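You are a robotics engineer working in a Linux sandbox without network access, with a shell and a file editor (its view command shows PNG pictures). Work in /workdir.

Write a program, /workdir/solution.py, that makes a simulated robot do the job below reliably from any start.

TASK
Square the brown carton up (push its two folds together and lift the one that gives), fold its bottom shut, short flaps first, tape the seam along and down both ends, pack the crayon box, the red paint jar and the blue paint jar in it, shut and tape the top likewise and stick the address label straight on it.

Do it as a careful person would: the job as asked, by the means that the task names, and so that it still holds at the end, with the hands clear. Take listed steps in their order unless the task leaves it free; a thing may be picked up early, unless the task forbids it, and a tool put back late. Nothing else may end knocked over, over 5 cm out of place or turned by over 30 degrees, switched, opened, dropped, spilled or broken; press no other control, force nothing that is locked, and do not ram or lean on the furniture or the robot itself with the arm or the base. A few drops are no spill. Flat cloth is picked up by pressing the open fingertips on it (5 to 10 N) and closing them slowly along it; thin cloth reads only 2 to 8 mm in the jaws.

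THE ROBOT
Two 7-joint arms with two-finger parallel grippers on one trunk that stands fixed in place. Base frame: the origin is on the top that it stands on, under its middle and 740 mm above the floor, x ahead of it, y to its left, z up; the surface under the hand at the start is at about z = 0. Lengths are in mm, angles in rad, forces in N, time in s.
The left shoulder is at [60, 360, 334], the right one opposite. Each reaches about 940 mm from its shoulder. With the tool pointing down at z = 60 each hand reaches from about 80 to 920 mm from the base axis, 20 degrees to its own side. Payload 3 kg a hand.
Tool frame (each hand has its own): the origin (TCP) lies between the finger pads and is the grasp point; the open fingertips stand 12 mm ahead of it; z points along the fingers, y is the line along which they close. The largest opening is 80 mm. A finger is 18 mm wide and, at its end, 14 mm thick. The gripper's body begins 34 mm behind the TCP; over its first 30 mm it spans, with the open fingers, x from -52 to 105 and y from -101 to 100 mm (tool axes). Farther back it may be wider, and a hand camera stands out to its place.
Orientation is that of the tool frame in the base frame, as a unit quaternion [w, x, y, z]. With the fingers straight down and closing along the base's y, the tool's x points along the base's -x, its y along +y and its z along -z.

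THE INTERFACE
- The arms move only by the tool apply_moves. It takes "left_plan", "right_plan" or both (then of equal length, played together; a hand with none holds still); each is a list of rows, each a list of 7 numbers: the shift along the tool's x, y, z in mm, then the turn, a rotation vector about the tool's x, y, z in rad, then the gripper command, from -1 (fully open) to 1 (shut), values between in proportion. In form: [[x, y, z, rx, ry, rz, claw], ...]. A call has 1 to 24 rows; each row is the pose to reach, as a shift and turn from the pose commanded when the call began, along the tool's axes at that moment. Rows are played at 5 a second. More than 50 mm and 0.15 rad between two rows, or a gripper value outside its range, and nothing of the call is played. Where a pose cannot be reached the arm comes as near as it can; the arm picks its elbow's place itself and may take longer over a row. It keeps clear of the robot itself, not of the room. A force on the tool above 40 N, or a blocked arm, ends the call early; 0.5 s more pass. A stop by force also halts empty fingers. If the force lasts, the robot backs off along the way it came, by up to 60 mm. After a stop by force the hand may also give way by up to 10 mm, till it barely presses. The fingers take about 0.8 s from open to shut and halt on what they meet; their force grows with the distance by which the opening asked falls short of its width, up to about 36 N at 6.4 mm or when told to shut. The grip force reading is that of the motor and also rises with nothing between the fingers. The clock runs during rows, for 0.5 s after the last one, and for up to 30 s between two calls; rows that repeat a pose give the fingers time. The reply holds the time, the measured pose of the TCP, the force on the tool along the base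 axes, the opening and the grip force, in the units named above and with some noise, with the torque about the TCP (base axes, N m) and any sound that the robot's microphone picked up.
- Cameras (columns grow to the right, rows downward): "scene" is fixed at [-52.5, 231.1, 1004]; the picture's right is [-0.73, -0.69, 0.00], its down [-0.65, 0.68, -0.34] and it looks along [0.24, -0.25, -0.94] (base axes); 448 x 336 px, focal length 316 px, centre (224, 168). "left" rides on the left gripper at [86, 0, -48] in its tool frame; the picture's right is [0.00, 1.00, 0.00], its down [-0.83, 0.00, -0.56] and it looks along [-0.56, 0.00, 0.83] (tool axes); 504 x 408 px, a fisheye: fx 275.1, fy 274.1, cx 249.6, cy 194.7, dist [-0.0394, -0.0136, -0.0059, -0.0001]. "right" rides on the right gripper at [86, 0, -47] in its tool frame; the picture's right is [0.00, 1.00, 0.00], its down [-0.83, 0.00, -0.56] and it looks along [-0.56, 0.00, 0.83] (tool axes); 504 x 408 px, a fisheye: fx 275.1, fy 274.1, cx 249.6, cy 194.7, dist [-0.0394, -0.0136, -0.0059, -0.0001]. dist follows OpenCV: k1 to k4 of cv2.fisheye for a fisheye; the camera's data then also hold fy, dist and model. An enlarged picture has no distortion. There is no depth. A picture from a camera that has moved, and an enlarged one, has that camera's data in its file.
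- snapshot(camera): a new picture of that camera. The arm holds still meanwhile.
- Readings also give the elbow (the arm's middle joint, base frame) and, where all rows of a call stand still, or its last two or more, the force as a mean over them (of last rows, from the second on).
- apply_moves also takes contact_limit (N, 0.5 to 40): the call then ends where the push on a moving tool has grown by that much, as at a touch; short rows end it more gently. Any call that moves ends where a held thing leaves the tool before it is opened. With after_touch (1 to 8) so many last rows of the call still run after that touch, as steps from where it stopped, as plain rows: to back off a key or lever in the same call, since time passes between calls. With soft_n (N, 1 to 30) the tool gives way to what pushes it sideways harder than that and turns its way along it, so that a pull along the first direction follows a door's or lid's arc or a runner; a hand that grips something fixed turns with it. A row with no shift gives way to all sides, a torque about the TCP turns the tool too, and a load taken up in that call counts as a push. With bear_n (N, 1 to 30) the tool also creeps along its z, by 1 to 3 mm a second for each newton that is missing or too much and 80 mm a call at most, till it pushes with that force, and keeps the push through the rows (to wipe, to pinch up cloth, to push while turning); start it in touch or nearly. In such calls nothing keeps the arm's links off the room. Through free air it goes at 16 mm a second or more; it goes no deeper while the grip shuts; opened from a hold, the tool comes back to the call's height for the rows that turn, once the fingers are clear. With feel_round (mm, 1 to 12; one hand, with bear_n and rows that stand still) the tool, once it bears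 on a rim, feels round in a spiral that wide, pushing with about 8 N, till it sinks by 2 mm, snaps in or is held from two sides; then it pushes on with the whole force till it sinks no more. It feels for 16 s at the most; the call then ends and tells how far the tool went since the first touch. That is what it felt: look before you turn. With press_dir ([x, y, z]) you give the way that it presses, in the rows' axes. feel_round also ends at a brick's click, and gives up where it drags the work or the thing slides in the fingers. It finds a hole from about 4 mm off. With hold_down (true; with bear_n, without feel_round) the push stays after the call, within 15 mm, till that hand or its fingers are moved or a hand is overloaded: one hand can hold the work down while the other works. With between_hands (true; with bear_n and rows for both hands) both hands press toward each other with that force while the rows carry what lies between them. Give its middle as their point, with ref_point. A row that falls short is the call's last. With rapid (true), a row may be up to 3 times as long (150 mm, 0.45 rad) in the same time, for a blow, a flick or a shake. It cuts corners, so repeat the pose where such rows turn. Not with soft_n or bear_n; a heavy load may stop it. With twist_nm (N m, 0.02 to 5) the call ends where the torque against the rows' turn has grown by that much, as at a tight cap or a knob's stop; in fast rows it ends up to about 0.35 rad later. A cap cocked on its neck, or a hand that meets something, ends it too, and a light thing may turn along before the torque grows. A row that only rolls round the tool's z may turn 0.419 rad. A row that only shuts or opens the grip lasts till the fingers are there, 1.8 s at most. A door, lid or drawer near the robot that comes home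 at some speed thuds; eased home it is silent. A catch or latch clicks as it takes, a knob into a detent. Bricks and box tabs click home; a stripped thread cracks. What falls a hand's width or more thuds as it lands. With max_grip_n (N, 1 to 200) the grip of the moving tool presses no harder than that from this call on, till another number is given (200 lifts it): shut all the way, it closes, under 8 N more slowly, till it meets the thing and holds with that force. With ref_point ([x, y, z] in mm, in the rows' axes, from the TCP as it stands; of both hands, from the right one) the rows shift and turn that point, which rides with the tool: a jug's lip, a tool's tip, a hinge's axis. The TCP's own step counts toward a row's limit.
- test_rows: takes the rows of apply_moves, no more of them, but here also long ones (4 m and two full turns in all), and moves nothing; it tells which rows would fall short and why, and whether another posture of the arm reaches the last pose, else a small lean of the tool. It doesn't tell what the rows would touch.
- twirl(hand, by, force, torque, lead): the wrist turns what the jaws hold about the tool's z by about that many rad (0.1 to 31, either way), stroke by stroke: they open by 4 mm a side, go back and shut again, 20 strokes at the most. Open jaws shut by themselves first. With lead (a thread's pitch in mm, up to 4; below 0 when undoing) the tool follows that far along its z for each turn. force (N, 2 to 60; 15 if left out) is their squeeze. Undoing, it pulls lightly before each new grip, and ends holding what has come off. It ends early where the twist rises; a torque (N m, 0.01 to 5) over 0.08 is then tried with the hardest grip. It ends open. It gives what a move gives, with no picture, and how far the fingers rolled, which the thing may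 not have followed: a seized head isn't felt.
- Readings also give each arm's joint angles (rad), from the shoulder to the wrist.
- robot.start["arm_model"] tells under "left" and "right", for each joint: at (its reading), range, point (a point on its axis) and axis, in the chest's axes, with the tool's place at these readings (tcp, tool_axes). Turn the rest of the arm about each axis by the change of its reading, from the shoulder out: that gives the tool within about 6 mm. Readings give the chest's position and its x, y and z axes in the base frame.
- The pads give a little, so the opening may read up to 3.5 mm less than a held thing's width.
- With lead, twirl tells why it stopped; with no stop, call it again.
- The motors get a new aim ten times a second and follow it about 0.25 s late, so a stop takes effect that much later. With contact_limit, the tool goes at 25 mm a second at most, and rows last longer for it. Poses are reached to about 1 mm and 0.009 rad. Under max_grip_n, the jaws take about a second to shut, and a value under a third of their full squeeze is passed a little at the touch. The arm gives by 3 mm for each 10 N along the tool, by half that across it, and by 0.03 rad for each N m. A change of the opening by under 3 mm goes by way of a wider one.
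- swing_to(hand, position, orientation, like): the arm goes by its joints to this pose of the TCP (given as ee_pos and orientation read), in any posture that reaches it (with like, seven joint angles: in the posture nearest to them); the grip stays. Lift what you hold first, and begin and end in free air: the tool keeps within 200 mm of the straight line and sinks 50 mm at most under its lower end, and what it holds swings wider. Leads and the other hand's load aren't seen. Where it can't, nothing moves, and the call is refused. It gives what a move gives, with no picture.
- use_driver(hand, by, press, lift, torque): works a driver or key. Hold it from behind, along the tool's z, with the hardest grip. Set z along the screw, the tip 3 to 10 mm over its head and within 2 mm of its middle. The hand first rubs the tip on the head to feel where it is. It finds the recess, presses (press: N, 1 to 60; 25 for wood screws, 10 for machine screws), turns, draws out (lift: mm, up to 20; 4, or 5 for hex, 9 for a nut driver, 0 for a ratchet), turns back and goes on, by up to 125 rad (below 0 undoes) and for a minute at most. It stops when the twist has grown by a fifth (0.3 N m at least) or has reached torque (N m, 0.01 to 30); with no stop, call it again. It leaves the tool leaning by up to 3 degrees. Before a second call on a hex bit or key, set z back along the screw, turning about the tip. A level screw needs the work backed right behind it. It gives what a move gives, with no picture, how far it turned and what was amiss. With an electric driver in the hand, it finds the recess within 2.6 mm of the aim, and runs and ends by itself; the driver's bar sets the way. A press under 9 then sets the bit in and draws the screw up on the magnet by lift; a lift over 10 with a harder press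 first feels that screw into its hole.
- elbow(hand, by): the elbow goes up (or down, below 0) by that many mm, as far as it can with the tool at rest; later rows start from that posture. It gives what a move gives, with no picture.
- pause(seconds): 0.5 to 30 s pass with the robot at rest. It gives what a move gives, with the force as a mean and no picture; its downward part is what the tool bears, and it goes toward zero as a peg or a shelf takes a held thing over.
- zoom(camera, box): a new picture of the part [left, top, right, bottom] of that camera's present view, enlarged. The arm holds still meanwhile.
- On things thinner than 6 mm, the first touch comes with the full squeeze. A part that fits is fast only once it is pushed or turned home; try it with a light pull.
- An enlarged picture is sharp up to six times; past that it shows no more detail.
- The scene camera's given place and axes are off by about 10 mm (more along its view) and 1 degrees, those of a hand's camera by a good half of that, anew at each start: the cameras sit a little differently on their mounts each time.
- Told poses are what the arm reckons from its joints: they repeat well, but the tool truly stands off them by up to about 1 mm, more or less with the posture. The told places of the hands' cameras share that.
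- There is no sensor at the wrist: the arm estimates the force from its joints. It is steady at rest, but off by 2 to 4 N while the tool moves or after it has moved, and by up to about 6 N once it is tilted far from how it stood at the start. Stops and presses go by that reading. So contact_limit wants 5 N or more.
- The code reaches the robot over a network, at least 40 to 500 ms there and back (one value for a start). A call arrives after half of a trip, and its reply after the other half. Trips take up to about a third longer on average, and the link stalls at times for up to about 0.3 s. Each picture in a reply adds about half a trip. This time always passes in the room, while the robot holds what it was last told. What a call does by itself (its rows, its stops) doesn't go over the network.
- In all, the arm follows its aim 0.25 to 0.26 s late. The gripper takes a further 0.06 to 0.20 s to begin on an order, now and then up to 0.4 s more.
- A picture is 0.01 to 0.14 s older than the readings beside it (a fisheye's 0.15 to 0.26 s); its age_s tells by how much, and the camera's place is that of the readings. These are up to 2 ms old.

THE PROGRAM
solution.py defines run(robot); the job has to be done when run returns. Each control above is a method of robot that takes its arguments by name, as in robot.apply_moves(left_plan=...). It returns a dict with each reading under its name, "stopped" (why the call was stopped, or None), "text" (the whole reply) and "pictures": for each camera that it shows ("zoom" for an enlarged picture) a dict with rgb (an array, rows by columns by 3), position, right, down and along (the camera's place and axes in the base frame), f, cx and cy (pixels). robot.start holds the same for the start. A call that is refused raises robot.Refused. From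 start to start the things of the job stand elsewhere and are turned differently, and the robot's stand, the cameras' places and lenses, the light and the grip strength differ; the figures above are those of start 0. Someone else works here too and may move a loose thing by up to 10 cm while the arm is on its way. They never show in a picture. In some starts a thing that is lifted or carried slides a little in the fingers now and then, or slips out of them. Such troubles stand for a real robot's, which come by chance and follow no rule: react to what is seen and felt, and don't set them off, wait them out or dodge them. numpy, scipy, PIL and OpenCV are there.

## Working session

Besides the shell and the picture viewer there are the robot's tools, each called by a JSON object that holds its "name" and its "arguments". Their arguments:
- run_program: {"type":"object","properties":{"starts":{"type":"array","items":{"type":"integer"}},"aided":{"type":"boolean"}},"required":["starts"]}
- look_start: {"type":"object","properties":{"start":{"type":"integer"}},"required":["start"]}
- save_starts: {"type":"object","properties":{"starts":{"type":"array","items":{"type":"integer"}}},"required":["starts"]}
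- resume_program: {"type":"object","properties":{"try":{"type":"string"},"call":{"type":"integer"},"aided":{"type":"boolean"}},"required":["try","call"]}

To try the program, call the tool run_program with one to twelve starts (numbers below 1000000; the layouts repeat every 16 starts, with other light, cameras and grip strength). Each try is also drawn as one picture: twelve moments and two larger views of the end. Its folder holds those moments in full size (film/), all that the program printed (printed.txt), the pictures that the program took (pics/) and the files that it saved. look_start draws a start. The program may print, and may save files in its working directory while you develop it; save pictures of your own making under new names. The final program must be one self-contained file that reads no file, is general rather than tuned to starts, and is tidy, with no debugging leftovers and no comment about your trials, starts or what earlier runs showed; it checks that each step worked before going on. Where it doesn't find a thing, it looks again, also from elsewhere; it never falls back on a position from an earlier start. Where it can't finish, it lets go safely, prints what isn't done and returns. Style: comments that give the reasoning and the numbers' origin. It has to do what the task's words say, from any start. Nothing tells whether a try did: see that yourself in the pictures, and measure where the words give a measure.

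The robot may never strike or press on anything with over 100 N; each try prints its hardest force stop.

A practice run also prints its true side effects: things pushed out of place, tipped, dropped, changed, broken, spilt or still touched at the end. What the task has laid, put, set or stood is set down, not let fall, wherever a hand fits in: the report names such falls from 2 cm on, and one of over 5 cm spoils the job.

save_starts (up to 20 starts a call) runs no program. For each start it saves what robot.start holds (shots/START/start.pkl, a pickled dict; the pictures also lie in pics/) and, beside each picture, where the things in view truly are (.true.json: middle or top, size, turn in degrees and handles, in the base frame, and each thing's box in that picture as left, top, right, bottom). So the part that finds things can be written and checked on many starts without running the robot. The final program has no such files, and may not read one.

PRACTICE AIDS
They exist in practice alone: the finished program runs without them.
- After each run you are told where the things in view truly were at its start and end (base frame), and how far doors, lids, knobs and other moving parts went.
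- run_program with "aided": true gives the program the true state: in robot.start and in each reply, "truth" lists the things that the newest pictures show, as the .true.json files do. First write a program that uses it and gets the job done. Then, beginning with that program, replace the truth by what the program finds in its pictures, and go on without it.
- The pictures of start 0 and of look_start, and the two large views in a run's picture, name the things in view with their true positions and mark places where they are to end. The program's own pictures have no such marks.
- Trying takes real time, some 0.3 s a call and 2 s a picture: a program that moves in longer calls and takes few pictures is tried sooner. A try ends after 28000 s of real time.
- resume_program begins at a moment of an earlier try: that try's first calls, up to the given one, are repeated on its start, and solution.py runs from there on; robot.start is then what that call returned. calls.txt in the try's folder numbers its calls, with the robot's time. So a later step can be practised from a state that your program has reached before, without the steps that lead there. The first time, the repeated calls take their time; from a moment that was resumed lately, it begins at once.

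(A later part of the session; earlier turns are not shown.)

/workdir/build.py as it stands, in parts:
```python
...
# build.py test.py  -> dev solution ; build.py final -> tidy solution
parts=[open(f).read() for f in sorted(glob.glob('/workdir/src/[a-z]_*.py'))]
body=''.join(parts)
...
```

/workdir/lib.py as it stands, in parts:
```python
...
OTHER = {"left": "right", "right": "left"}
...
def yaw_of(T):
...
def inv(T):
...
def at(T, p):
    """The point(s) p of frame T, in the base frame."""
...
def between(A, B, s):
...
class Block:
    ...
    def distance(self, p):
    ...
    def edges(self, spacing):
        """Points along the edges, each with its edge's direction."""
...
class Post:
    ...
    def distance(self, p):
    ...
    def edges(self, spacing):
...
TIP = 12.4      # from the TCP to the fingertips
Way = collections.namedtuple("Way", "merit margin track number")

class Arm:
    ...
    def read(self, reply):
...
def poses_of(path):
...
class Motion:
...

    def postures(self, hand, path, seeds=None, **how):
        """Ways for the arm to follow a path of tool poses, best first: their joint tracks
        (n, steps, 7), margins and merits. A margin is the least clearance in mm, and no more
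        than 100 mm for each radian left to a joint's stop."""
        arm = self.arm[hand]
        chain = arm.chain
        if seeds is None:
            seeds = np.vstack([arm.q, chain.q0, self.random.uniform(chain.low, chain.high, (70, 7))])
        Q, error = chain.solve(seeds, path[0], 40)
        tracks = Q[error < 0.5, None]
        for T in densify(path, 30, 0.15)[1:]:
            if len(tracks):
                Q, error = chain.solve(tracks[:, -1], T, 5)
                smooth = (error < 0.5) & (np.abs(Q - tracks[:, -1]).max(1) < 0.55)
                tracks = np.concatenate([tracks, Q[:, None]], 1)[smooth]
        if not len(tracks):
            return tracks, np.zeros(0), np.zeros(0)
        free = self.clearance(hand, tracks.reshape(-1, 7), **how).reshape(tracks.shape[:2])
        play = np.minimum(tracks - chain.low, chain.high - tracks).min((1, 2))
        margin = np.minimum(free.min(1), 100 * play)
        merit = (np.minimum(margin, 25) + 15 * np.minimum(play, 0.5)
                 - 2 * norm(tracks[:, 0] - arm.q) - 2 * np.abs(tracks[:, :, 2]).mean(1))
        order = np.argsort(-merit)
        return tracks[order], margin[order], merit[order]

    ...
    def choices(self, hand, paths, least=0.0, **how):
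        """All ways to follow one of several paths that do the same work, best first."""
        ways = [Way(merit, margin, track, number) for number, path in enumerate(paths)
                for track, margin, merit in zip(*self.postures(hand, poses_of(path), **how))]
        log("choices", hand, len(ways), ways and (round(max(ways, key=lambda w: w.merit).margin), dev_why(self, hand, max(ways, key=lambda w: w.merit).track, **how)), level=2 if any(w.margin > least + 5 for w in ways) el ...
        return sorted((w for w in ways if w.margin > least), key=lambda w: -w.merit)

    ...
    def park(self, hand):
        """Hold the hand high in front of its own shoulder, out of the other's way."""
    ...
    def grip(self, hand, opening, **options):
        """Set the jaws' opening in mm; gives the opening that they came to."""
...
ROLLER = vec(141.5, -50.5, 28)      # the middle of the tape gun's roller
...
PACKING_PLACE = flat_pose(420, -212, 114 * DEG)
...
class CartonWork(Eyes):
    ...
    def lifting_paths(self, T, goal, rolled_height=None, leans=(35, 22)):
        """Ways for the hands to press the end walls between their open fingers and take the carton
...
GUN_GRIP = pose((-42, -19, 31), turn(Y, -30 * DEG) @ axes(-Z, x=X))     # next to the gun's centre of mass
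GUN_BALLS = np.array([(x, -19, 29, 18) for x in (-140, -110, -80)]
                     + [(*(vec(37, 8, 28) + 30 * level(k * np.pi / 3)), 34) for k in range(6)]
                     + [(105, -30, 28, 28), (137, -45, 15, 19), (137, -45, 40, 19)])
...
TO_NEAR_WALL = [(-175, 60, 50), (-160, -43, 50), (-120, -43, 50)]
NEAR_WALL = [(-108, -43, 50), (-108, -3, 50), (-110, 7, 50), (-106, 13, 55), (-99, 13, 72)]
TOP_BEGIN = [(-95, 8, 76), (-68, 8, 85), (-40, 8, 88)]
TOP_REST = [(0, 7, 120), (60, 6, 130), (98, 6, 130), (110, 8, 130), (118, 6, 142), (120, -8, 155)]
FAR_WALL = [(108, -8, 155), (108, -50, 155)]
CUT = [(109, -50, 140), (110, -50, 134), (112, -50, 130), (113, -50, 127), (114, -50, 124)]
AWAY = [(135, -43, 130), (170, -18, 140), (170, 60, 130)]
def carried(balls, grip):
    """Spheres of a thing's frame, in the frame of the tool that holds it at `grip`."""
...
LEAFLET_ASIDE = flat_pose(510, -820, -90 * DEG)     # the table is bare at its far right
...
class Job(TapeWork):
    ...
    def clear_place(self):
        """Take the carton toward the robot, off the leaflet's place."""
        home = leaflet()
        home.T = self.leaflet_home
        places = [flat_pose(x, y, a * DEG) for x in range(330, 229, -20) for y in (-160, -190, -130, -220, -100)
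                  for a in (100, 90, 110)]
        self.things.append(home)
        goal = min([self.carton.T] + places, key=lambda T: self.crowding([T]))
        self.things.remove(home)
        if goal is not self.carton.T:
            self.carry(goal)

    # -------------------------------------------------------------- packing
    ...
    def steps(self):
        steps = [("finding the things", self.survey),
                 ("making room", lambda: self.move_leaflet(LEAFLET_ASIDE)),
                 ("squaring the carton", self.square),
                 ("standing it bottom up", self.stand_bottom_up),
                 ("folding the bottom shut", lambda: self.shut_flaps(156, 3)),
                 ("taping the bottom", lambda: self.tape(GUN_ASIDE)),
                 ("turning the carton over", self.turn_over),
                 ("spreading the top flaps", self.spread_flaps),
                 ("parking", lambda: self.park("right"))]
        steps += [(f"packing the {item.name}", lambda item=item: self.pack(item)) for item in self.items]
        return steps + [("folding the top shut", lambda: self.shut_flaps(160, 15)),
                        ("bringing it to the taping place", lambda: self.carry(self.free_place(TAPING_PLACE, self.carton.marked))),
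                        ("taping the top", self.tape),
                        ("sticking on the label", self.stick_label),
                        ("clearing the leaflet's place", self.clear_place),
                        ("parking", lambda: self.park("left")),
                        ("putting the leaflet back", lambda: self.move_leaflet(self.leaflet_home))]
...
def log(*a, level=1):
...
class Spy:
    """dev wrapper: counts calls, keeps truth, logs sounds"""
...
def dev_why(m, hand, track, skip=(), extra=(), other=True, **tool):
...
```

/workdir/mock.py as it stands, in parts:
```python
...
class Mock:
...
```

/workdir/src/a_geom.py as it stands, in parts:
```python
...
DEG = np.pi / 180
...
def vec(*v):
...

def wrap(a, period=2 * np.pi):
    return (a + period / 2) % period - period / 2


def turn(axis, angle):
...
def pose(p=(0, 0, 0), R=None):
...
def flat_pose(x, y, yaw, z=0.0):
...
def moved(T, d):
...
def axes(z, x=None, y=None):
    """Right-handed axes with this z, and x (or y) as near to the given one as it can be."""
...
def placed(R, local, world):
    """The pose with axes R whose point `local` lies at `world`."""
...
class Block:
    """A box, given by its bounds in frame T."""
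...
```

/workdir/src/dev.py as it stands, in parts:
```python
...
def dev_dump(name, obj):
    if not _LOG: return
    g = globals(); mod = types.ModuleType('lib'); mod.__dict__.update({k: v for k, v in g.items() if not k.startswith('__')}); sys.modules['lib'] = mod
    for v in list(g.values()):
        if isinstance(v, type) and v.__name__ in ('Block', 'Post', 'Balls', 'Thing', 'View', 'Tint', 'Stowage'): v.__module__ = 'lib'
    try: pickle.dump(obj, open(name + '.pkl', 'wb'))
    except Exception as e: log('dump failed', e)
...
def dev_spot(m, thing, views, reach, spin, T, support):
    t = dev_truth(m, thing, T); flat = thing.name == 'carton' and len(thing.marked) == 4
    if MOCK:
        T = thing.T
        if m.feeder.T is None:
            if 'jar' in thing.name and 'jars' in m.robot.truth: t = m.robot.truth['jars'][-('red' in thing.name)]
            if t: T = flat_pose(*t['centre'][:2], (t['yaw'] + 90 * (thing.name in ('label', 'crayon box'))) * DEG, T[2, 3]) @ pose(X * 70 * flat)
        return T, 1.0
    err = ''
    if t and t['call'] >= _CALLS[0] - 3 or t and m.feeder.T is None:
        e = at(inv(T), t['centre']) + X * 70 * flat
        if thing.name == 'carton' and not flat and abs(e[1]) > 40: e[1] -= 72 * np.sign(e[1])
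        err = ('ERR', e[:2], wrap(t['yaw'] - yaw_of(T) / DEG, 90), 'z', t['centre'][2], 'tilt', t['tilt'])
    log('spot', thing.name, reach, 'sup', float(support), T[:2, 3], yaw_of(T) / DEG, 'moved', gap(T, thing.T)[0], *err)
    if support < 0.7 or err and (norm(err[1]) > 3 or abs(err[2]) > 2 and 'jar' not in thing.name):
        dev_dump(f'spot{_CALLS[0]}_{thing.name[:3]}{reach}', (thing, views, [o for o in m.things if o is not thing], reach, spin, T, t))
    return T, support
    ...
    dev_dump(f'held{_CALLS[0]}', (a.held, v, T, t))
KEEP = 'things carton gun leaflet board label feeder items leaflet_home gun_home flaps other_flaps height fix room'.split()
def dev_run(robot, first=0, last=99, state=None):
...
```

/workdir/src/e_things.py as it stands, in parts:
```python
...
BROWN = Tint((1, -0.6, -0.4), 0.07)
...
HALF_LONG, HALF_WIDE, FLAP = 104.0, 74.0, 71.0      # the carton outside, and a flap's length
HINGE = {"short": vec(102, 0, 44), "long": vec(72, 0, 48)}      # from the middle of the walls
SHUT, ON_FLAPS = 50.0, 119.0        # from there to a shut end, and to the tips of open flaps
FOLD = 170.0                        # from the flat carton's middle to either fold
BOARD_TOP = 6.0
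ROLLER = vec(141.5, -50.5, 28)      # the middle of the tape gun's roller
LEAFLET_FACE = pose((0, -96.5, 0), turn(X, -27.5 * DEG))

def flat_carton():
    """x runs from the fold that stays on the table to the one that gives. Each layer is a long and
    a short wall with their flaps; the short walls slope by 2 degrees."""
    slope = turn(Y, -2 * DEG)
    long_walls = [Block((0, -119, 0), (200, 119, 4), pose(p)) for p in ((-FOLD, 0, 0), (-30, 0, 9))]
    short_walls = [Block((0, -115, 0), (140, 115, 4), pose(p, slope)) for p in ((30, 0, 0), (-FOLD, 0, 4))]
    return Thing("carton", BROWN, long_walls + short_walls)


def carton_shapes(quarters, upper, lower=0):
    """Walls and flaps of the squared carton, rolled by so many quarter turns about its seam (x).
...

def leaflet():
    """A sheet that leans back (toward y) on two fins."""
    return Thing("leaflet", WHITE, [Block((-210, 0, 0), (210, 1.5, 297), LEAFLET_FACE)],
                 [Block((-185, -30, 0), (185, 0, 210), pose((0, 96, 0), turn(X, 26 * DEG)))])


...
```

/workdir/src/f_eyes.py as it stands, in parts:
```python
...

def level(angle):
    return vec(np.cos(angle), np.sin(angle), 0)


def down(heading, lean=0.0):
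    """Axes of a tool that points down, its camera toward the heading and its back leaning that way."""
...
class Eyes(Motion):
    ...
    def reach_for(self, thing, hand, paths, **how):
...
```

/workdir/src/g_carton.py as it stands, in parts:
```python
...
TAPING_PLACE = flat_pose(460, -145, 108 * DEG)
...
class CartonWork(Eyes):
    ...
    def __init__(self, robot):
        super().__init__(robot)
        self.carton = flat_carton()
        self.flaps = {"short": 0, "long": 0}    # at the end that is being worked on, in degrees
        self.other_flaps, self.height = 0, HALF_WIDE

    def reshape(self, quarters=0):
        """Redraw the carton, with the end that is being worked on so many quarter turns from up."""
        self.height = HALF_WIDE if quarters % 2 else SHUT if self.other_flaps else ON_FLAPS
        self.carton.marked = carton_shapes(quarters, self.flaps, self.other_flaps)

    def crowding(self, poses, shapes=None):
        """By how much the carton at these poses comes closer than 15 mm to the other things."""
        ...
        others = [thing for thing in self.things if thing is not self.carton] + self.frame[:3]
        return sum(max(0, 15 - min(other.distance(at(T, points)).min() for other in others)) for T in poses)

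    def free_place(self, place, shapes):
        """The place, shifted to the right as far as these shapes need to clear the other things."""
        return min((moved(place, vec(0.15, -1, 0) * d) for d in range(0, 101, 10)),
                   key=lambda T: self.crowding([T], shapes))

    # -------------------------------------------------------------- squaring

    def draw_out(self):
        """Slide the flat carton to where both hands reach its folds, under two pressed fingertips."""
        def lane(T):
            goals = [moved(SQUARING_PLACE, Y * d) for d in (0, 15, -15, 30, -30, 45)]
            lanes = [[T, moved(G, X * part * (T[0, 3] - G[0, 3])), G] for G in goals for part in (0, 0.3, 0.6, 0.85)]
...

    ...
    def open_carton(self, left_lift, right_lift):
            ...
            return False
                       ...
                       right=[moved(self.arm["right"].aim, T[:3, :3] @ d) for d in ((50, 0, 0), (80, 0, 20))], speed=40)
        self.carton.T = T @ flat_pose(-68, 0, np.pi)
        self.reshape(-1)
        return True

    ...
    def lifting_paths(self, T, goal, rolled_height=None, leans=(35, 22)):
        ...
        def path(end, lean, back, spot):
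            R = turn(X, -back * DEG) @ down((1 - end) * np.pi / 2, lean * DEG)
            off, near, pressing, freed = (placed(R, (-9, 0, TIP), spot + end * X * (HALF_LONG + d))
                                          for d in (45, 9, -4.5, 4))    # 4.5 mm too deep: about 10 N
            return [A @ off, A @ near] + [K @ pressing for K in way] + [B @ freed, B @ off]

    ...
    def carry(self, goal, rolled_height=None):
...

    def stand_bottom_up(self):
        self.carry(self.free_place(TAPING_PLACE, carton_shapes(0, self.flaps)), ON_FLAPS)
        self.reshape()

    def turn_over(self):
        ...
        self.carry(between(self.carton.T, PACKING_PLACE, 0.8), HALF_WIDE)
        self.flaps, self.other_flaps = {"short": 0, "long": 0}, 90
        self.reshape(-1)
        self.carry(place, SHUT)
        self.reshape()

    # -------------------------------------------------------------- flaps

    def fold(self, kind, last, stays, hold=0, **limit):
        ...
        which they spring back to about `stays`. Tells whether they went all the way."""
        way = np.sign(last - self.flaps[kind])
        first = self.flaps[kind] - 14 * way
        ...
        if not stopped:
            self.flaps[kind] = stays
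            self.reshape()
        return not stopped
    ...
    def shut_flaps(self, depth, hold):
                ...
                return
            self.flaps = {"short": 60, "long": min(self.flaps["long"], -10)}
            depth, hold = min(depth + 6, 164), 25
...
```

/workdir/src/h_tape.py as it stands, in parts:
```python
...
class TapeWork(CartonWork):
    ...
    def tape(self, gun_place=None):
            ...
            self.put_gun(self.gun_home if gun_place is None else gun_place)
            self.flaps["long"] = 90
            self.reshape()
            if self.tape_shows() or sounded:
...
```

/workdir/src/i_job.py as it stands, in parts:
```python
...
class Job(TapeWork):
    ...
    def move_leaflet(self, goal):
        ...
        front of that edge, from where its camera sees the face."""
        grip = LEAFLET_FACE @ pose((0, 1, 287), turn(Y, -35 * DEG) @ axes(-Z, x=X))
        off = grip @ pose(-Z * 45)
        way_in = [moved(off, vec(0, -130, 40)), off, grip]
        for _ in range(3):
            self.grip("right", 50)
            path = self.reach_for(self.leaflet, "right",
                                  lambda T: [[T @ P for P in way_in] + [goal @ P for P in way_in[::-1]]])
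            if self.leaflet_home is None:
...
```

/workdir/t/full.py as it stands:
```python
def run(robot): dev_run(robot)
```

View /workdir/v/m.png

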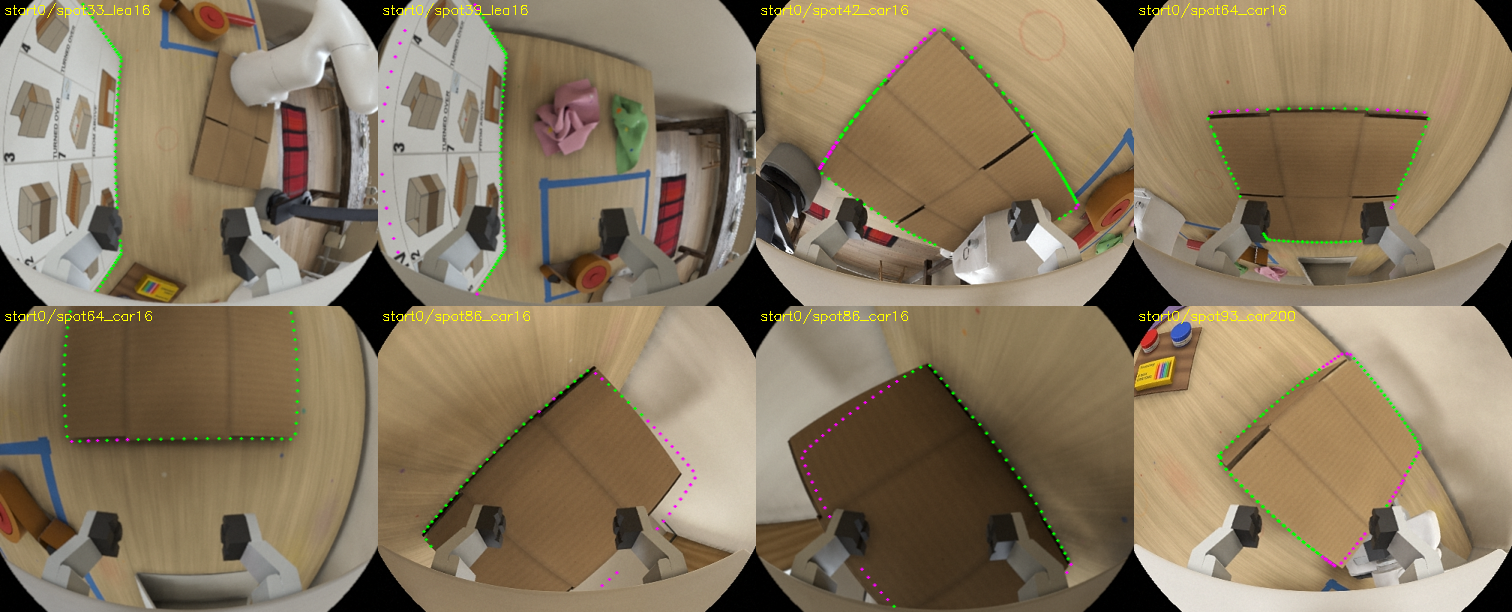

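```bash
cd /workdir && python3 - <<'EOF'
import re
def sub(p,a,b,n=1):
    s=open('/workdir/src/'+p).read(); assert a in s,(p,a); open('/workdir/src/'+p,'w').write(s.replace(a,b) if n==0 else s.replace(a,b,n))
s=open('src/e_things.py').read()
a=s.index('def flat_carton():'); b=s.index('def leaflet():')
s=s[:a]+'''class Carton(Thing):
    """Its frame lies on the table under its middle, x along the long walls. Its shape is told by
    quarters:     by how many quarter turns about x the end that is being worked on is off upright;
    walls:        the angle between the walls, which hinge at their inner faces (200 by 140 mm);
    short, long:  the angles of that end's flaps, in degrees from open (0) toward shut (90);
    lower:        the same for the flaps of the other end."""

    def __init__(self, **shape):
        super().__init__("carton", BROWN, [])
        self.shape = {"quarters": 0, "walls": 90, "short": 0, "long": 0, "lower": 0}
        self.reshape(**shape)

    def reshape(self, **changes):
        self.shape = shape = {**self.shape, **changes}
        across = 70 * level(shape["walls"] * DEG)
        self.height = across[1] + 4 if shape["quarters"] else SHUT if shape["lower"] else ON_FLAPS
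        middle = pose(Z * self.height, turn(X, shape["quarters"] * np.pi / 2))
        walls = (("short", 70, flat_pose(100, 0, (shape["walls"] - 90) * DEG)),
                 ("long", 100, flat_pose(*across[:2], np.pi / 2)))
        self.marked = []
        for (kind, half, wall), side in itertools.product(walls, (0, np.pi)):
            sheet, up = middle @ flat_pose(0, 0, side) @ wall @ pose(2 * X), HINGE[kind][2]
            self.marked.append(Block((-2, -half, -up), (2, half, up), sheet))
            for end, angle in ((0, shape[kind]), (np.pi, shape["lower"])):
                flap = sheet @ pose(R=turn(X, end)) @ pose(Z * up, turn(Y, -angle * DEG))
                self.marked.append(Block((-2, 2 - half, 0), (2, half - 2, FLAP), flap))


'''+s[b:]
s=s.replace("FOLD = 170.0                        # from the flat carton's middle to either fold\n","")
open('src/e_things.py','w').write(s)
sub('f_eyes.py','''def level(angle):
    return vec(np.cos(angle), np.sin(angle), 0)


''','')
sub('a_geom.py','def wrap(','''def level(angle):
    return vec(np.cos(angle), np.sin(angle), 0)


def wrap(''')
g='g_carton.py'
sub(g,'''        self.carton = flat_carton()
        self.flaps = {"short": 0, "long": 0}    # at the end that is being worked on, in degrees
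        self.other_flaps, self.height = 0, HALF_WIDE

    def reshape(self, quarters=0):
        """Redraw the carton, with the end that is being worked on so many quarter turns from up."""
        self.height = HALF_WIDE if quarters % 2 else SHUT if self.other_flaps else ON_FLAPS
        self.carton.marked = carton_shapes(quarters, self.flaps, self.other_flaps)
''','''        self.carton = Carton(quarters=1, walls=2)       # flat, x toward the fold that gives
''')
sub(g,'''        self.carton.T = T @ flat_pose(-68, 0, np.pi)
        self.reshape(-1)''','''        self.carton.T = T @ flat_pose(-55, 0, np.pi)
        self.carton.reshape(quarters=-1, walls=77)      # the short flaps will press it wholly square''')
sub(g,"self.height","self.carton.height",0)
sub('h_tape.py',"self.height","self.carton.height",0)
sub(g,'''            off, near, pressing, freed = (placed(R, (-9, 0, TIP), spot + end * X * (HALF_LONG + d))
                                          for d in (45, 9, -4.5, 4))    # 4.5 mm too deep: about 10 N''',
'''            wall = pose(end * HALF_LONG * X, turn(Y, (self.carton.shape["walls"] - 90) * DEG))
            off, near, pressing, freed = (wall @ placed(R, (-9, 0, TIP), spot + end * d * X)
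                                          for d in (45, 9, -4.5, 4))    # 4.5 mm too deep: about 10 N''')
sub(g,'''        self.carry(self.free_place(TAPING_PLACE, carton_shapes(0, self.flaps)), ON_FLAPS)
        self.reshape()''','''        self.carry(self.free_place(TAPING_PLACE, Carton().marked), ON_FLAPS)
        self.carton.reshape(quarters=0)''')
sub(g,'''        self.flaps, self.other_flaps = {"short": 0, "long": 0}, 90
        self.reshape(-1)
        self.carry(place, SHUT)
        self.reshape()''','''        self.carton.reshape(quarters=-1, short=0, long=0, lower=90)
        self.carry(place, SHUT)
        self.carton.reshape(quarters=0)''')
sub(g,"self.flaps[kind] = stays\n            self.reshape()","self.carton.reshape(walls=90, **{kind: stays})")
sub(g,"self.flaps[kind]","self.carton.shape[kind]",0)
sub(g,'self.flaps = {"short": 60, "long": min(self.flaps["long"], -10)}','self.carton.reshape(short=75, long=max(self.carton.shape["long"], -20))')
sub('h_tape.py','''            self.flaps["long"] = 90
            self.reshape()''','''            self.carton.reshape(long=90)''')
sub('dev.py',"len(thing.marked) == 4","thing.shape['walls'] < 10")
sub('dev.py',"'Thing', 'View'","'Thing', 'Carton', 'View'")
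sub('dev.py',"""        if thing.name == 'carton' and not flat and abs(e[1]) > 40: e[1] -= 72 * np.sign(e[1])""","""        if thing.name == 'carton' and not flat:
            e[0] -= 70 * np.cos(thing.shape['walls'] * DEG)
            if abs(e[1]) > 40: e[1] -= (2 + 70 * np.sin(thing.shape['walls'] * DEG)) * np.sign(e[1])""")
sub('i_job.py','''        grip = LEAFLET_FACE @ pose((0, 1, 287), turn(Y, -35 * DEG) @ axes(-Z, x=X))
        off = grip @ pose(-Z * 45)
        way_in = [moved(off, vec(0, -130, 40)), off, grip]
        for _ in range(3):
            self.grip("right", 50)
            path = self.reach_for(self.leaflet, "right",
                                  lambda T: [[T @ P for P in way_in] + [goal @ P for P in way_in[::-1]]])''',
'''        def way_in(camera):
            edge, R = LEAFLET_FACE @ pose((0, 1, 287)), turn(Y, -35 * camera * DEG) @ axes(-Z, x=camera * X)
            return [edge @ pose(R=turn(X, a * DEG) @ R) @ pose(-Z * d) for a, d in ((45, 110), (0, 45), (0, 0))]

        def paths(T):
            return [[T @ P for P in way_in(c)] + [goal @ P for P in way_in(c)[::-1]] for c in (1, -1)]

        for _ in range(3):
            self.grip("right", 50)
            path = self.reach_for(self.leaflet, "right", paths)''')
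EOF
python3 build.py t/full.py && cat > m.sh <<'EOF'
#!/bin/bash
# m.sh starts... : mock, show only warnings
printf '%s\n' "$@" | OMP_NUM_THREADS=1 xargs -P2 -I{} sh -c "python3 mock.py {} > v/mock{}.txt 2>&1"
for s in "$@"; do echo "== $s"; grep -e choices -e CRASH -e Failed -e Error -e DONE -e 'no look' -e STEP v/mock$s.txt | awk '/STEP/{st=$3;next}{$1="s" st; print}' | sed -E 's/choices (left|right) [0-9]+ /\1 /' | uniq | cut -c1-120 | tr '\n' ';'; echo; done
EOF
chmod +x m.sh; ./m.sh 0 1; python3 mont.py v/m.png 3 0.7 runs/050_start0/film/0{1,2,5}*.png
```

```text
== 0
s0 CRASH Traceback (most recent call last):;s0 'Job' object has no attribute 'flaps';
== 1
s0 CRASH Traceback (most recent call last):;s0 'Job' object has no attribute 'flaps';
```

View /workdir/v/m.png

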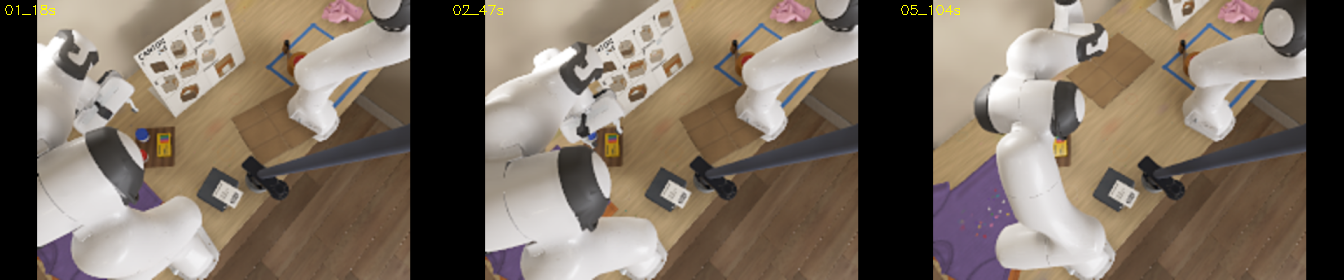

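```bash
cd /workdir && sed -i 's/ flaps other_flaps height//' src/dev.py && python3 build.py t/full.py && time ./m.sh 0 1 2 3 4 5 6 7 8 9 10 11 12 13 14 15
```

```text
== 0
s0 left (19 room5@(0, 35)/1);s1 right (5 room0@(6, 16)/39);s3 right (-5 table@(0, 38)/24);s3 left (3 joint@(0, 6)/24);s3 right (-5 table@(0, 38)/24);s3 CRASH st):;s3 = self.travel_both(choices, **how);s3 Failed("the hands found no way to their work");s3 the hands found no way to their work;
== 1
s0 left (19 room5@(0, 35)/1);s1 right (-18 room0@(6, 16)/40);s1 CRASH olution.py", line 1562, in move_leaflet;s1 = {hand: self.travel(hand, *choices[hand], **how) for hand in choices};s1 Failed(f"the {hand} hand found no way to {np.round(poses_of(paths[0])[0][:3, 3])}");s1 the right hand found no way to [543. -77. 340.];
== 2
s0 left (19 room5@(0, 35)/1);s3 right (-5 table@(0, 38)/24);s3 left (3 joint@(0, 6)/24);s3 right (-5 table@(0, 38)/24);s3 CRASH st):;s3 = self.travel_both(choices, **how);s3 Failed("the hands found no way to their work");s3 the hands found no way to their work;
== 3
s0 left (20 room5@(0, 35)/1);s1 right (-11 other0@(0, 16)/40);s1 CRASH olution.py", line 1562, in move_leaflet;s1 = {hand: self.travel(hand, *choices[hand], **how) for hand in choices};s1 Failed(f"the {hand} hand found no way to {np.round(poses_of(paths[0])[0][:3, 3])}");s1 the right hand found no way to [498. -82. 340.];
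== 4
s0 left (19 room5@(0, 35)/1);s3 right (-5 table@(0, 38)/24);s3 left (3 joint@(0, 6)/24);s3 right (-5 table@(0, 38)/24);s3 CRASH st):;s3 = self.travel_both(choices, **how);s3 Failed("the hands found no way to their work");s3 the hands found no way to their work;
== 5
s0 left (19 room5@(0, 35)/1);s3 right (-5 table@(0, 38)/24);s3 left (3 joint@(0, 6)/24);s3 right (-5 table@(0, 38)/24);s3 CRASH st):;s3 = self.travel_both(choices, **how);s3 Failed("the hands found no way to their work");s3 the hands found no way to their work;
== 6
s0 left (20 room5@(0, 35)/1);s3 right (-5 table@(0, 38)/24);s3 left (3 joint@(0, 6)/24);s3 right (-5 table@(0, 38)/24);s3 CRASH st):;s3 = self.travel_both(choices, **how);s3 Failed("the hands found no way to their work");s3 the hands found no way to their work;
== 7
s0 left (19 room5@(0, 35)/1);s3 right (-5 table@(0, 38)/24);s3 left (3 joint@(0, 6)/24);s3 right (-5 table@(0, 38)/24);s3 CRASH st):;s3 = self.travel_both(choices, **how);s3 Failed("the hands found no way to their work");s3 the hands found no way to their work;
== 8
s0 left (19 room5@(0, 35)/1);s3 right (-5 table@(0, 38)/24);s3 left (3 joint@(0, 6)/24);s3 right (-5 table@(0, 38)/24);s3 CRASH st):;s3 = self.travel_both(choices, **how);s3 Failed("the hands found no way to their work");s3 the hands found no way to their work;
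== 9
s0 left (19 room5@(0, 35)/1);s1 right (-1 room0@(6, 16)/38);s1 CRASH tion.py", line 1562, in move_leaflet;s1 = {hand: self.travel(hand, *choices[hand], **how) for hand in choices};s1 Failed(f"the {hand} hand found no way to {np.round(poses_of(paths[0])[0][:3, 3])}");s1 the right hand found no way to [ 528. -126. 340.];
== 10
s0 left (19 room5@(0, 35)/1);s1 right (-6 room0@(6, 16)/39);s1 CRASH tion.py", line 1562, in move_leaflet;s1 = {hand: self.travel(hand, *choices[hand], **how) for hand in choices};s1 Failed(f"the {hand} hand found no way to {np.round(poses_of(paths[0])[0][:3, 3])}");s1 the right hand found no way to [ 531. -115. 340.];
== 11
s0 left (19 room5@(0, 35)/1);s1 right (3 other0@(0, 16)/40);s3 right (-5 table@(0, 38)/24);s3 left (5 joint@(0, 6)/24);s3 right (-5 table@(0, 38)/24);s3 left (0 joint@(0, 6)/24);s3 right (-5 table@(0, 38)/24);s3 CRASH st):;s3 = self.travel_both(choices, **how);s3 Failed("the hands found no way to their work");s3 the hands found no way to their work;
== 12
s0 left (19 room5@(0, 35)/1);s3 right (-5 table@(0, 38)/24);s3 left (3 joint@(0, 6)/24);s3 right (-5 table@(0, 38)/24);s3 CRASH st):;s3 = self.travel_both(choices, **how);s3 Failed("the hands found no way to their work");s3 the hands found no way to their work;
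== 13
s0 left (19 room5@(0, 35)/1);s3 right (-5 table@(0, 38)/24);s3 left (3 joint@(0, 6)/24);s3 right (-5 table@(0, 38)/24);s3 CRASH st):;s3 = self.travel_both(choices, **how);s3 Failed("the hands found no way to their work");s3 the hands found no way to their work;
== 14
s0 left (19 room5@(0, 35)/1);s3 right (-5 table@(0, 38)/24);s3 left (3 joint@(0, 6)/24);s3 right (-5 table@(0, 38)/24);s3 CRASH st):;s3 = self.travel_both(choices, **how);s3 Failed("the hands found no way to their work");s3 the hands found no way to their work;
== 15
s0 left (20 room5@(0, 35)/1);s3 right (-5 table@(0, 38)/24);s3 left (3 joint@(0, 6)/24);s3 right (-5 table@(0, 38)/24);s3 CRASH st):;s3 = self.travel_both(choices, **how);s3 Failed("the hands found no way to their work");s3 the hands found no way to their work;
real	1m36.728s
user	3m5.424s
sys	0m1.398s
```

```bash
cd /workdir && cat > ed.py <<'EOF'
def sub(p,a,b,n=1):
    import glob; f=glob.glob('/workdir/src/'+p+'*')[0] if len(p)>1 else glob.glob('/workdir/src/'+p+'_*')[0]
    s=open(f).read(); assert a in s,(p,a); open(f,'w').write(s.replace(a,b) if n==0 else s.replace(a,b,n))
EOF
python3 - <<'EOF'
from ed import sub
sub('i','((45, 110), (0, 45), (0, 0))','((45, 110), (12, 45), (0, 0))')
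sub('c','Block((722, -far, 0)','Block((735, -far, 0)')
sub('i','''        self.room = known
''','''        self.room = known
        self.park("left")
''')
sub('i','((380, 230, 350), (300, 150, 0), 90)','((380, 230, 360), (300, 150, 0), 90)')
sub('g','holds = [(45, back, vec(0, 15, 15) * (rolled_height == SHUT)) for back in (45, 55, 65)]','holds = [(45, back, SPOT[rolled_height]) for back in BACKS]')
sub('g','END = {','BACKS = (45, 55, 65); SPOT = {ON_FLAPS: vec(0, 0, 20), HALF_WIDE: vec(0, 0, 0), SHUT: vec(0, 15, 15)}\nEND = {')
EOF
python3 build.py t/full.py; cat > s11.py <<'EOF'
import lib
from lib import *
from mock import Mock
lib.MOCK=True
j=Job(Spy(Mock(0)))
for a in j.arm.values(): a.opening=60
lib.BACKS=range(15,86,10)
def rep(name,T,goal,h):
    P=j.lifting_paths(T,goal,h)
    for hand in OTHER:
        o=[]
        for p in P[hand]:
            ch=j.arm[hand].chain
            tr,mg,_=j.postures(hand,p,seeds=j.random.uniform(ch.low,ch.high,(250,7)),other=False)
            o.append(f'{mg.max():.0f} {dev_why(j,hand,tr[mg.argmax()],other=False)[:-3]}' if len(mg) else '-')
        print(name,hand,' | '.join(o).replace('joint','j').replace('table','t').replace(', ',','))
j.carton.reshape(quarters=-1,walls=77)
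for x,y,a in ((478,-195,90),(478,-195,98),(500,-195,90),(478,-230,90),(478,-160,90)):
    rep((x,y,a),flat_pose(x,y,a*DEG),TAPING_PLACE,ON_FLAPS)
j.carton.reshape(quarters=0,walls=90); M=between(TAPING_PLACE,PACKING_PLACE,.8)
rep('t1',TAPING_PLACE,M,HALF_WIDE)
j.carton.reshape(quarters=-1)
rep('t2',M,PACKING_PLACE,SHUT)
EOF
python3 s11.py
```

```text
(478, -195, 90) left 27 t@(21,38) | 37 t@(21,38) | 45 j@(20,2) | 27 j@(3,4) | 8 j@(0,4) | - | - | -
(478, -195, 90) right -14 room0@(23,16) | -4 room0@(23,16) | 11 room0@(23,16) | 15 t@(0,38) | 1 t@(0,38) | -10 t@(0,38) | - | -
(478, -195, 98) left 27 t@(20,38) | 37 t@(21,38) | 38 j@(20,2) | 24 j@(20,1) | 11 j@(0,4) | - | - | -
(478, -195, 98) right -14 room0@(23,16) | -4 room0@(23,16) | 11 room0@(23,16) | 15 t@(0,38) | 1 t@(0,38) | -10 t@(0,38) | -20 t@(0,38) | -
(500, -195, 90) left 27 t@(20,38) | 37 t@(21,38) | 49 t@(21,38) | 31 j@(3,4) | 9 j@(0,4) | - | - | -
(500, -195, 90) right -14 room0@(23,16) | -4 room0@(23,16) | 11 room0@(23,16) | 15 t@(0,38) | 1 t@(0,38) | -10 t@(0,38) | - | -
(478, -230, 90) left 27 t@(21,38) | 37 t@(21,38) | 41 j@(20,2) | 28 j@(2,4) | 11 j@(0,4) | - | - | -
(478, -230, 90) right -14 room0@(23,16) | -4 room0@(23,16) | 11 room0@(23,16) | 15 t@(0,38) | 1 t@(0,38) | -10 t@(0,38) | -20 t@(0,38) | -
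(478, -160, 90) left 27 t@(20,38) | 37 t@(21,38) | 49 t@(20,38) | 26 j@(3,4) | 5 j@(0,4) | - | - | -
(478, -160, 90) right -14 room0@(23,16) | -4 room0@(23,16) | 11 room0@(23,16) | 15 t@(0,38) | 1 t@(0,38) | -10 t@(0,38) | - | -
t1 left -18 t@(21,38) | -8 t@(21,38) | 4 t@(20,38) | 2 j@(0,4) | 4 j@(0,4) | 6 j@(0,4) | - | 3 j@(0,4)
t1 right -28 room0@(23,16) | -18 room0@(23,16) | -4 room0@(23,16) | 14 room0@(23,16) | 30 j@(3,6) | 27 j@(0,1) | 19 j@(3,1) | 5 j@(3,1)
t2 left -27 t@(23,38) | -18 frame0@(0,7) | -9 t@(22,12) | 8 t@(23,38) | 19 t@(3,37) | 7 t@(3,37) | -3 t@(0,37) | -10 t@(2,37)
t2 right -39 room0@(25,16) | -29 room0@(25,16) | -15 room0@(25,16) | 3 room0@(25,16) | 19 t@(0,38) | 7 t@(0,38) | -3 t@(0,38) | -10 t@(2,38)
```

```bash
cd /workdir && cat > s12.py <<'EOF'
import lib
from lib import *
from mock import Mock
lib.MOCK=True
j=Job(Spy(Mock(0)))
j.arm['left'].opening=60; lib.BACKS=(45,55)
j.leaflet.T=LEAFLET_ASIDE; j.things=[j.leaflet]
def best(hand,p,**k):
    ch=j.arm[hand].chain
    tr,mg,_=j.postures(hand,p,seeds=j.random.uniform(ch.low,ch.high,(150,7)),other=False,**k)
    return (f'{mg.max():.0f} {dev_why(j,hand,tr[mg.argmax()],other=False,**k)[:-3]}' if len(mg) else '-').replace('joint','j').replace('table','t').replace(', ',',')
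for x,y,a in ((460,-145,108),(460,-145,115),(460,-180,108),(460,-180,115),(440,-180,112),(420,-212,114),(450,-212,110),(480,-180,112),(480,-212,108),(460,-240,108)):
    T=flat_pose(x,y,a*DEG); o=[]
    for h in (169,100):
        p=[moved(T,Z*h)@placed(turn(Y, g * DEG) @ axes(Y, x=X), ROLLER, vec(s, 0, z)) @ GUN_GRIP for s,z,g in TO_NEAR_WALL+NEAR_WALL+TOP_BEGIN+TOP_REST+FAR_WALL+CUT+AWAY]
        o.append(best('right',p,opening=22,load=carried(GUN_BALLS,GUN_GRIP)))
    j.carton.reshape(quarters=0,walls=90)
    o+=[best('left',p) for p in j.lifting_paths(T,between(T,PACKING_PLACE,.8),HALF_WIDE)['left']]
    print(x,y,a,' | '.join(o))
EOF
python3 s12.py
```

```text
460 -145 108 19 j@(0,1) | 16 j@(21,3) | 2 j@(0,4) | 2 j@(0,4)
460 -145 115 10 j@(4,1) | 11 j@(4,1) | 17 t@(20,38) | 27 j@(0,4)
460 -180 108 19 j@(0,1) | 0 j@(0,6) | 6 j@(0,4) | -
460 -180 115 6 j@(4,1) | -2 leaflet@(2,48) | 17 t@(20,38) | 31 j@(0,4)
440 -180 112 12 j@(4,1) | -0 leaflet@(4,13) | 17 t@(20,38) | 23 j@(0,4)
420 -212 114 -1 leaflet@(4,18) | - | 17 t@(21,38) | 33 t@(21,38)
450 -212 110 -7 leaflet@(4,18) | -19 leaflet@(2,18) | 13 j@(17,5) | 25 j@(0,4)
480 -180 112 5 leaflet@(4,48) | - | 17 j@(17,6) | 20 j@(0,4)
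480 -212 108 -15 leaflet@(4,18) | -21 leaflet@(1,18) | 14 j@(0,4) | 13 j@(0,4)
460 -240 108 -18 leaflet@(4,17) | - | 16 j@(0,4) | -68 frame0@(7,7)
```

```bash
cd /workdir && python3 - <<'EOF'
from ed import sub
sub('g','BACKS = (45, 55, 65); SPOT = {ON_FLAPS: vec(0, 0, 20), HALF_WIDE: vec(0, 0, 0), SHUT: vec(0, 15, 15)}\n','')
sub('g','''            holds = [(45, back, SPOT[rolled_height]) for back in BACKS]''','''            # Off the walls' middle, where the hands would else come too near the table.
            spot = {ON_FLAPS: vec(0, 0, 20), HALF_WIDE: vec(0, 0, 0), SHUT: vec(0, 15, 15)}[rolled_height]
            holds = [(45, back, spot) for back in (38, 46, 55)]''')
sub('g','flat_pose(460, -145, 108 * DEG)','flat_pose(460, -145, 112 * DEG)')
EOF
sed -i 's/-e CRASH -e Failed -e Error/-e "Failed:" -e Error/' m.sh
python3 build.py t/full.py; time ./m.sh 0 1 2 3 4 5 6 7 8 9 10 11 12 13 14 15
```

```text
== 0
s14 right (-10 leaflet@(4, 13)/54);s14 right ();s15 right (3 other0@(5, 39)/6);s18 DONE 719.8 real 47 cpu 47;
== 1
s5 right (0 joint@(0, 4)/7);s14 right (-13 leaflet@(4, 13)/54);s14 right (-10 leaflet@(4, 13)/54);s15 right (3 other0@(5, 41)/6);s18 DONE 706.1 real 46 cpu 46;
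== 2
s6 left (0 joint@(14, 6)/26);s9 left (0 joint@(0, 3)/29);s14 right (-10 leaflet@(4, 13)/54);s15 right (3 other0@(5, 41)/6);s18 DONE 733.7 real 47 cpu 47;
== 3
s15 right (3 other0@(5, 39)/6);s18 DONE 713.3 real 42 cpu 42;
== 4
s6 left (5 joint@(0, 4)/24);s6 left (1 blue paint jar@(25, 12)/26);s14 right (-9 leaflet@(4, 13)/54);s15 right (3 other0@(5, 39)/6);s16 right (5 joint@(16, 3)/21);s18 DONE 706.5 real 37 cpu 37;
== 5
s5 right (-54 frame0@(37, 9)/54);s14 right (-10 leaflet@(4, 13)/54);s14 right ();s14 right (4 joint@(4, 1)/54);s15 right (3 other0@(5, 41)/6);s18 DONE 708.5 real 40 cpu 40;
== 6
s14 right ();s14 right (-10 leaflet@(4, 13)/54);s15 right (3 other0@(5, 41)/6);s18 DONE 731.3 real 49 cpu 49;
== 7
s15 right (3 other0@(5, 39)/6);s16 right ();s16 = self.travel_both(choices, **how);s16 the hands found no way to their work;
== 8
s5 right (-54 frame0@(37, 9)/54);s14 right (-8 leaflet@(4, 13)/54);s14 right (-10 leaflet@(4, 13)/54);s14 right (-13 leaflet@(4, 13)/54);s15 right (3 other0@(5, 41)/6);s18 DONE 709.3 real 45 cpu 45;
== 9
s5 right (0 joint@(0, 5)/7);s5 right (1 joint@(4, 1)/54);s14 right (-7 leaflet@(4, 13)/54);s14 right (-10 leaflet@(4, 13)/54);s14 right ();s14 right (-10 leaflet@(4, 13)/54);s15 right (3 other0@(5, 41)/6);s18 DONE 706.5 real 49 cpu 49;
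== 10
s5 right (2 joint@(4, 1)/54);s6 left (-6 red paint jar@(21, 43)/24);s6 = self.travel_both(choices, **how);s6 the hands found no way to their work;
== 11
s14 right ();s14 right (-12 leaflet@(4, 13)/54);s14 right (-10 leaflet@(4, 13)/54);s14 right (0 joint@(0, 4)/7);s15 right (3 other0@(5, 41)/6);s18 DONE 713.3 real 44 cpu 44;
== 12
s5 right (-46 frame0@(35, 9)/54);s6 left (1 red paint jar@(25, 13)/26);s14 right ();s15 right (3 other0@(5, 41)/6);s18 DONE 706.3 real 40 cpu 40;
== 13
s5 right (0 joint@(0, 5)/7);s5 right (1 joint@(4, 1)/54);s14 right (-7 leaflet@(4, 13)/54);s14 right (-10 leaflet@(4, 13)/54);s14 right ();s14 right (-10 leaflet@(4, 13)/54);s15 right (3 other0@(5, 41)/6);s18 DONE 708.8 real 47 cpu 46;
== 14
s6 left (5 joint@(0, 4)/24);s6 left (3 blue paint jar@(24, 12)/26);s14 right (-9 leaflet@(4, 13)/54);s14 right (0 joint@(0, 4)/7);s15 right (3 other0@(5, 41)/6);s18 DONE 717.0 real 41 cpu 41;
== 15
s5 right (-54 frame0@(37, 9)/54);s14 right (-11 leaflet@(4, 13)/54);s14 right ();s14 right (0 joint@(4, 1)/54);s15 right (3 other0@(5, 41)/6);s18 DONE 704.6 real 42 cpu 42;
real	6m3.669s
user	11m20.068s
sys	0m11.876s
```

```bash
cd /workdir && python3 - <<'EOF'
from ed import sub
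sub('c','''    def postures(self, hand, path, seeds=None, **how):
        """Ways for the arm to follow a path of tool poses, best first: their joint tracks
        (n, steps, 7), margins and merits.''','''    def postures(self, hand, path, seeds, **how):
        """Ways for the arm to follow a path of tool poses from postures near the seeds: their
        joint tracks, margins and merits.''')
sub('c','''        if seeds is None:
            seeds = np.vstack([arm.q, chain.q0, self.random.uniform(chain.low, chain.high, (70, 7))])
''','')
sub('c','''        order = np.argsort(-merit)
        return tracks[order], margin[order], merit[order]''','''        return tracks, margin, merit''')
sub('c','''        """All ways to follow one of several paths that do the same work, best first."""
        ways = [Way(merit, margin, track, number) for number, path in enumerate(paths)
                for track, margin, merit in zip(*self.postures(hand, poses_of(path), **how))]
''','''        """Ways to follow one of several paths that do the same work, best first. While even the
        best is tight, more are sought: near the best ones so far, and at random."""
        arm, ways = self.arm[hand], []
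        for _ in range(4):
            for number, path in enumerate(paths):
                near = np.repeat([arm.q] + [w.track[0] for w in ways if w.number == number][:2], 8, 0)
                seeds = np.vstack([arm.q, self.random.normal(near, 0.3),
                                   self.random.uniform(arm.chain.low, arm.chain.high, (30 + 90 // len(paths), 7))])
                ways += [Way(*way, number) for way in zip(*self.postures(hand, poses_of(path), seeds, **how))]
            ways.sort(key=lambda way: -way.merit)
            if ways and ways[0].margin > 14:
                break
''')
sub('c','''return sorted((w for w in ways if w.margin > least), key=lambda w: -w.merit)''','''return [way for way in ways if way.margin > least]''')
sub('c','"merit margin track number"','"track margin merit number"')
s=open('src/g_carton.py').read()
a=s.index('    def free_place('); b=s.index('    # -------------------------------------------------------------- squaring')
s=s[:a]+s[b:]
a=s.index('    def stand_bottom_up('); b=s.index('    # -------------------------------------------------------------- flaps')
s=s[:a]+'''    def best_place(self, places, shapes, carries):
        """The first of the places at which these shapes are clear of the other things and the
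        carries(place) leave the arms 8 mm to spare; else the one that comes nearest to that."""
        rated = []
        for place in places:
            spare = 8 - self.crowding([place], shapes)
            for carry, hand in itertools.product(carries(place), OTHER):
                if spare > max((r[0] for r in rated), default=-99):
                    ways = self.choices(hand, self.lifting_paths(*carry)[hand], -99, skip=[self.carton], other=False)
                    spare = min(spare, ways[0].margin if ways else -99)
            rated.append((spare, place))
            log("place", place[:2, 3], yaw_of(place) / DEG, spare)  #DEV
            if spare == 8:
                break
        return max(rated, key=lambda r: r[0])[1]

    def bring_to_taping(self, rolled_height=None):
        places = [moved(TAPING_PLACE, vec(x, y, 0)) for x, y in ((0, 0), (15, 0), (15, -15), (30, -10), (30, -30))]
        self.carry(self.best_place(places, Carton().marked, lambda T: [(self.carton.T, T, rolled_height)]),
                   rolled_height)
        self.carton.reshape(quarters=0)

    def turn_over(self):
        """Two quarter turns, to a place with room for the spread flaps."""
        def rolls(place):
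            halfway = between(self.carton.T, place, 0.9)
            return [(self.carton.T, halfway, HALF_WIDE), (halfway, place, SHUT)]

        places = [moved(PACKING_PLACE, vec(x, y, 0)) for y in (0, -30, -60, -90) for x in (0, 30)]
        first, second = rolls(self.best_place(places, Carton(lower=90, short=-130, long=-100).marked, rolls))
        self.carry(*first[1:])
        self.carton.reshape(quarters=-1, short=0, long=0, lower=90)
        self.carry(*second[1:])
        self.carton.reshape(quarters=0)

'''+s[b:]
open('src/g_carton.py','w').write(s)
sub('i','self.stand_bottom_up)','lambda: self.bring_to_taping(ON_FLAPS))')
sub('i','lambda: self.carry(self.free_place(TAPING_PLACE, self.carton.marked)))','self.bring_to_taping)')
sub('i','''        places = [flat_pose(x, y, a * DEG) for x in range(330, 229, -20) for y in (-160, -190, -130, -220, -100)
                  for a in (100, 90, 110)]
        self.things.append(home)
        goal = min([self.carton.T] + places, key=lambda T: self.crowding([T]))
        self.things.remove(home)
        if goal is not self.carton.T:
            self.carry(goal)''','''        self.things.append(home)
        places = [min((flat_pose(x, y, a * DEG) for x in range(340, 229, -10)), key=lambda T: self.crowding([T]))
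                  for y in (-130, -160, -100, -190, -70) for a in (100, 115)]
        places = [T for T in places if home.distance(at(T @ inv(self.carton.T), self.carton.edges(12)[0])).min() > 10]
        self.things.remove(home)
        self.carry(self.best_place(places, self.carton.marked, lambda T: [(self.carton.T, T)]))''')
EOF
sed -i 's/-e choices/-e choices -e " place "/' m.sh
python3 build.py t/full.py; time ./m.sh 7 10 12 13
```

```text
== 7
s3 place [460.0 -145.0] 112.0 8;s6 place [420.0 -212.0] 114.0 8;s13 place [460.0 -145.0] 112.0 8;s15 right (3 other0@(5, 39)/6);s16 place [290.0 -130.0] 100.0 8;s18 DONE 725.6 real 75 cpu 75;
== 10
s0 left (18 joint@(0, 5)/1);s3 place [460.0 -145.0] 112.0 8;s6 place [420.0 -212.0] 114.0 -15.9;s6 place [450.0 -212.0] 114.0 -5.95;s6 place [420.0 -242.0] 114.0 -14.6;s6 place [450.0 -242.0] 114.0 -6.94;s6 place [420.0 -272.0] 114.0 -15.4;s6 place [450.0 -272.0] 114.0 -5.95;s6 place [420.0 -302.0] 114.0 7.14;s6 place [450.0 -302.0] 114.0 -5.95;s12 right (4 leaflet@(4, 15)/36);s13 place [460.0 -145.0] 112.0 8;s15 right (3 other0@(5, 41)/6);s16 place [300.0 -190.0] 100.0 8;s18 DONE 734.3 real 103 cpu 102;
== 12
s0 left (18 joint@(0, 5)/1);s3 place [460.0 -145.0] 112.0 -2.34;s3 place [475.0 -145.0] 112.0 1.21;s3 place [475.0 -160.0] 112.0 1.21;s3 place [490.0 -155.0] 112.0 1.21;s3 place [490.0 -175.0] 112.0 1.21;s3 right (1 table@(0, 38)/24);s6 place [420.0 -212.0] 114.0 0.91;s6 place [450.0 -212.0] 114.0 -6.00;s6 place [420.0 -242.0] 114.0 0.91;s6 place [450.0 -242.0] 114.0 0.91;s6 place [420.0 -272.0] 114.0 0.91;s6 place [450.0 -272.0] 114.0 -1.46;s6 place [420.0 -302.0] 114.0 5.79;s6 place [450.0 -302.0] 114.0 4.64;s12 right (4 leaflet@(4, 15)/36);s13 place [460.0 -145.0] 112.0 -2.34;s13 place [475.0 -145.0] 112.0 3.40;s13 place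 [475.0 -160.0] 112.0 8;s15 right (3 other0@(5, 41)/6);s16 right ();s16 place [230.0 -130.0] 100.0 -99;s16 place [230.0 -130.0] 115.0 -13.9;s16 right ();s16 place [230.0 -100.0] 100.0 -99;s16 place [230.0 -100.0] 115.0 -11.7;s16 place [300.0 -190.0] 100.0 8;s18 DONE 714.0 real 115 cpu 114;
== 13
s0 left (19 joint@(0, 5)/1);s3 place [460.0 -145.0] 112.0 8;s6 place [420.0 -212.0] 114.0 8;s13 place [460.0 -145.0] 112.0 8;s15 right (3 other0@(5, 41)/6);s16 place [290.0 -130.0] 100.0 8;s18 DONE 712.2 real 67 cpu 67;
real	3m10.720s
user	5m46.561s
sys	0m11.246s
```

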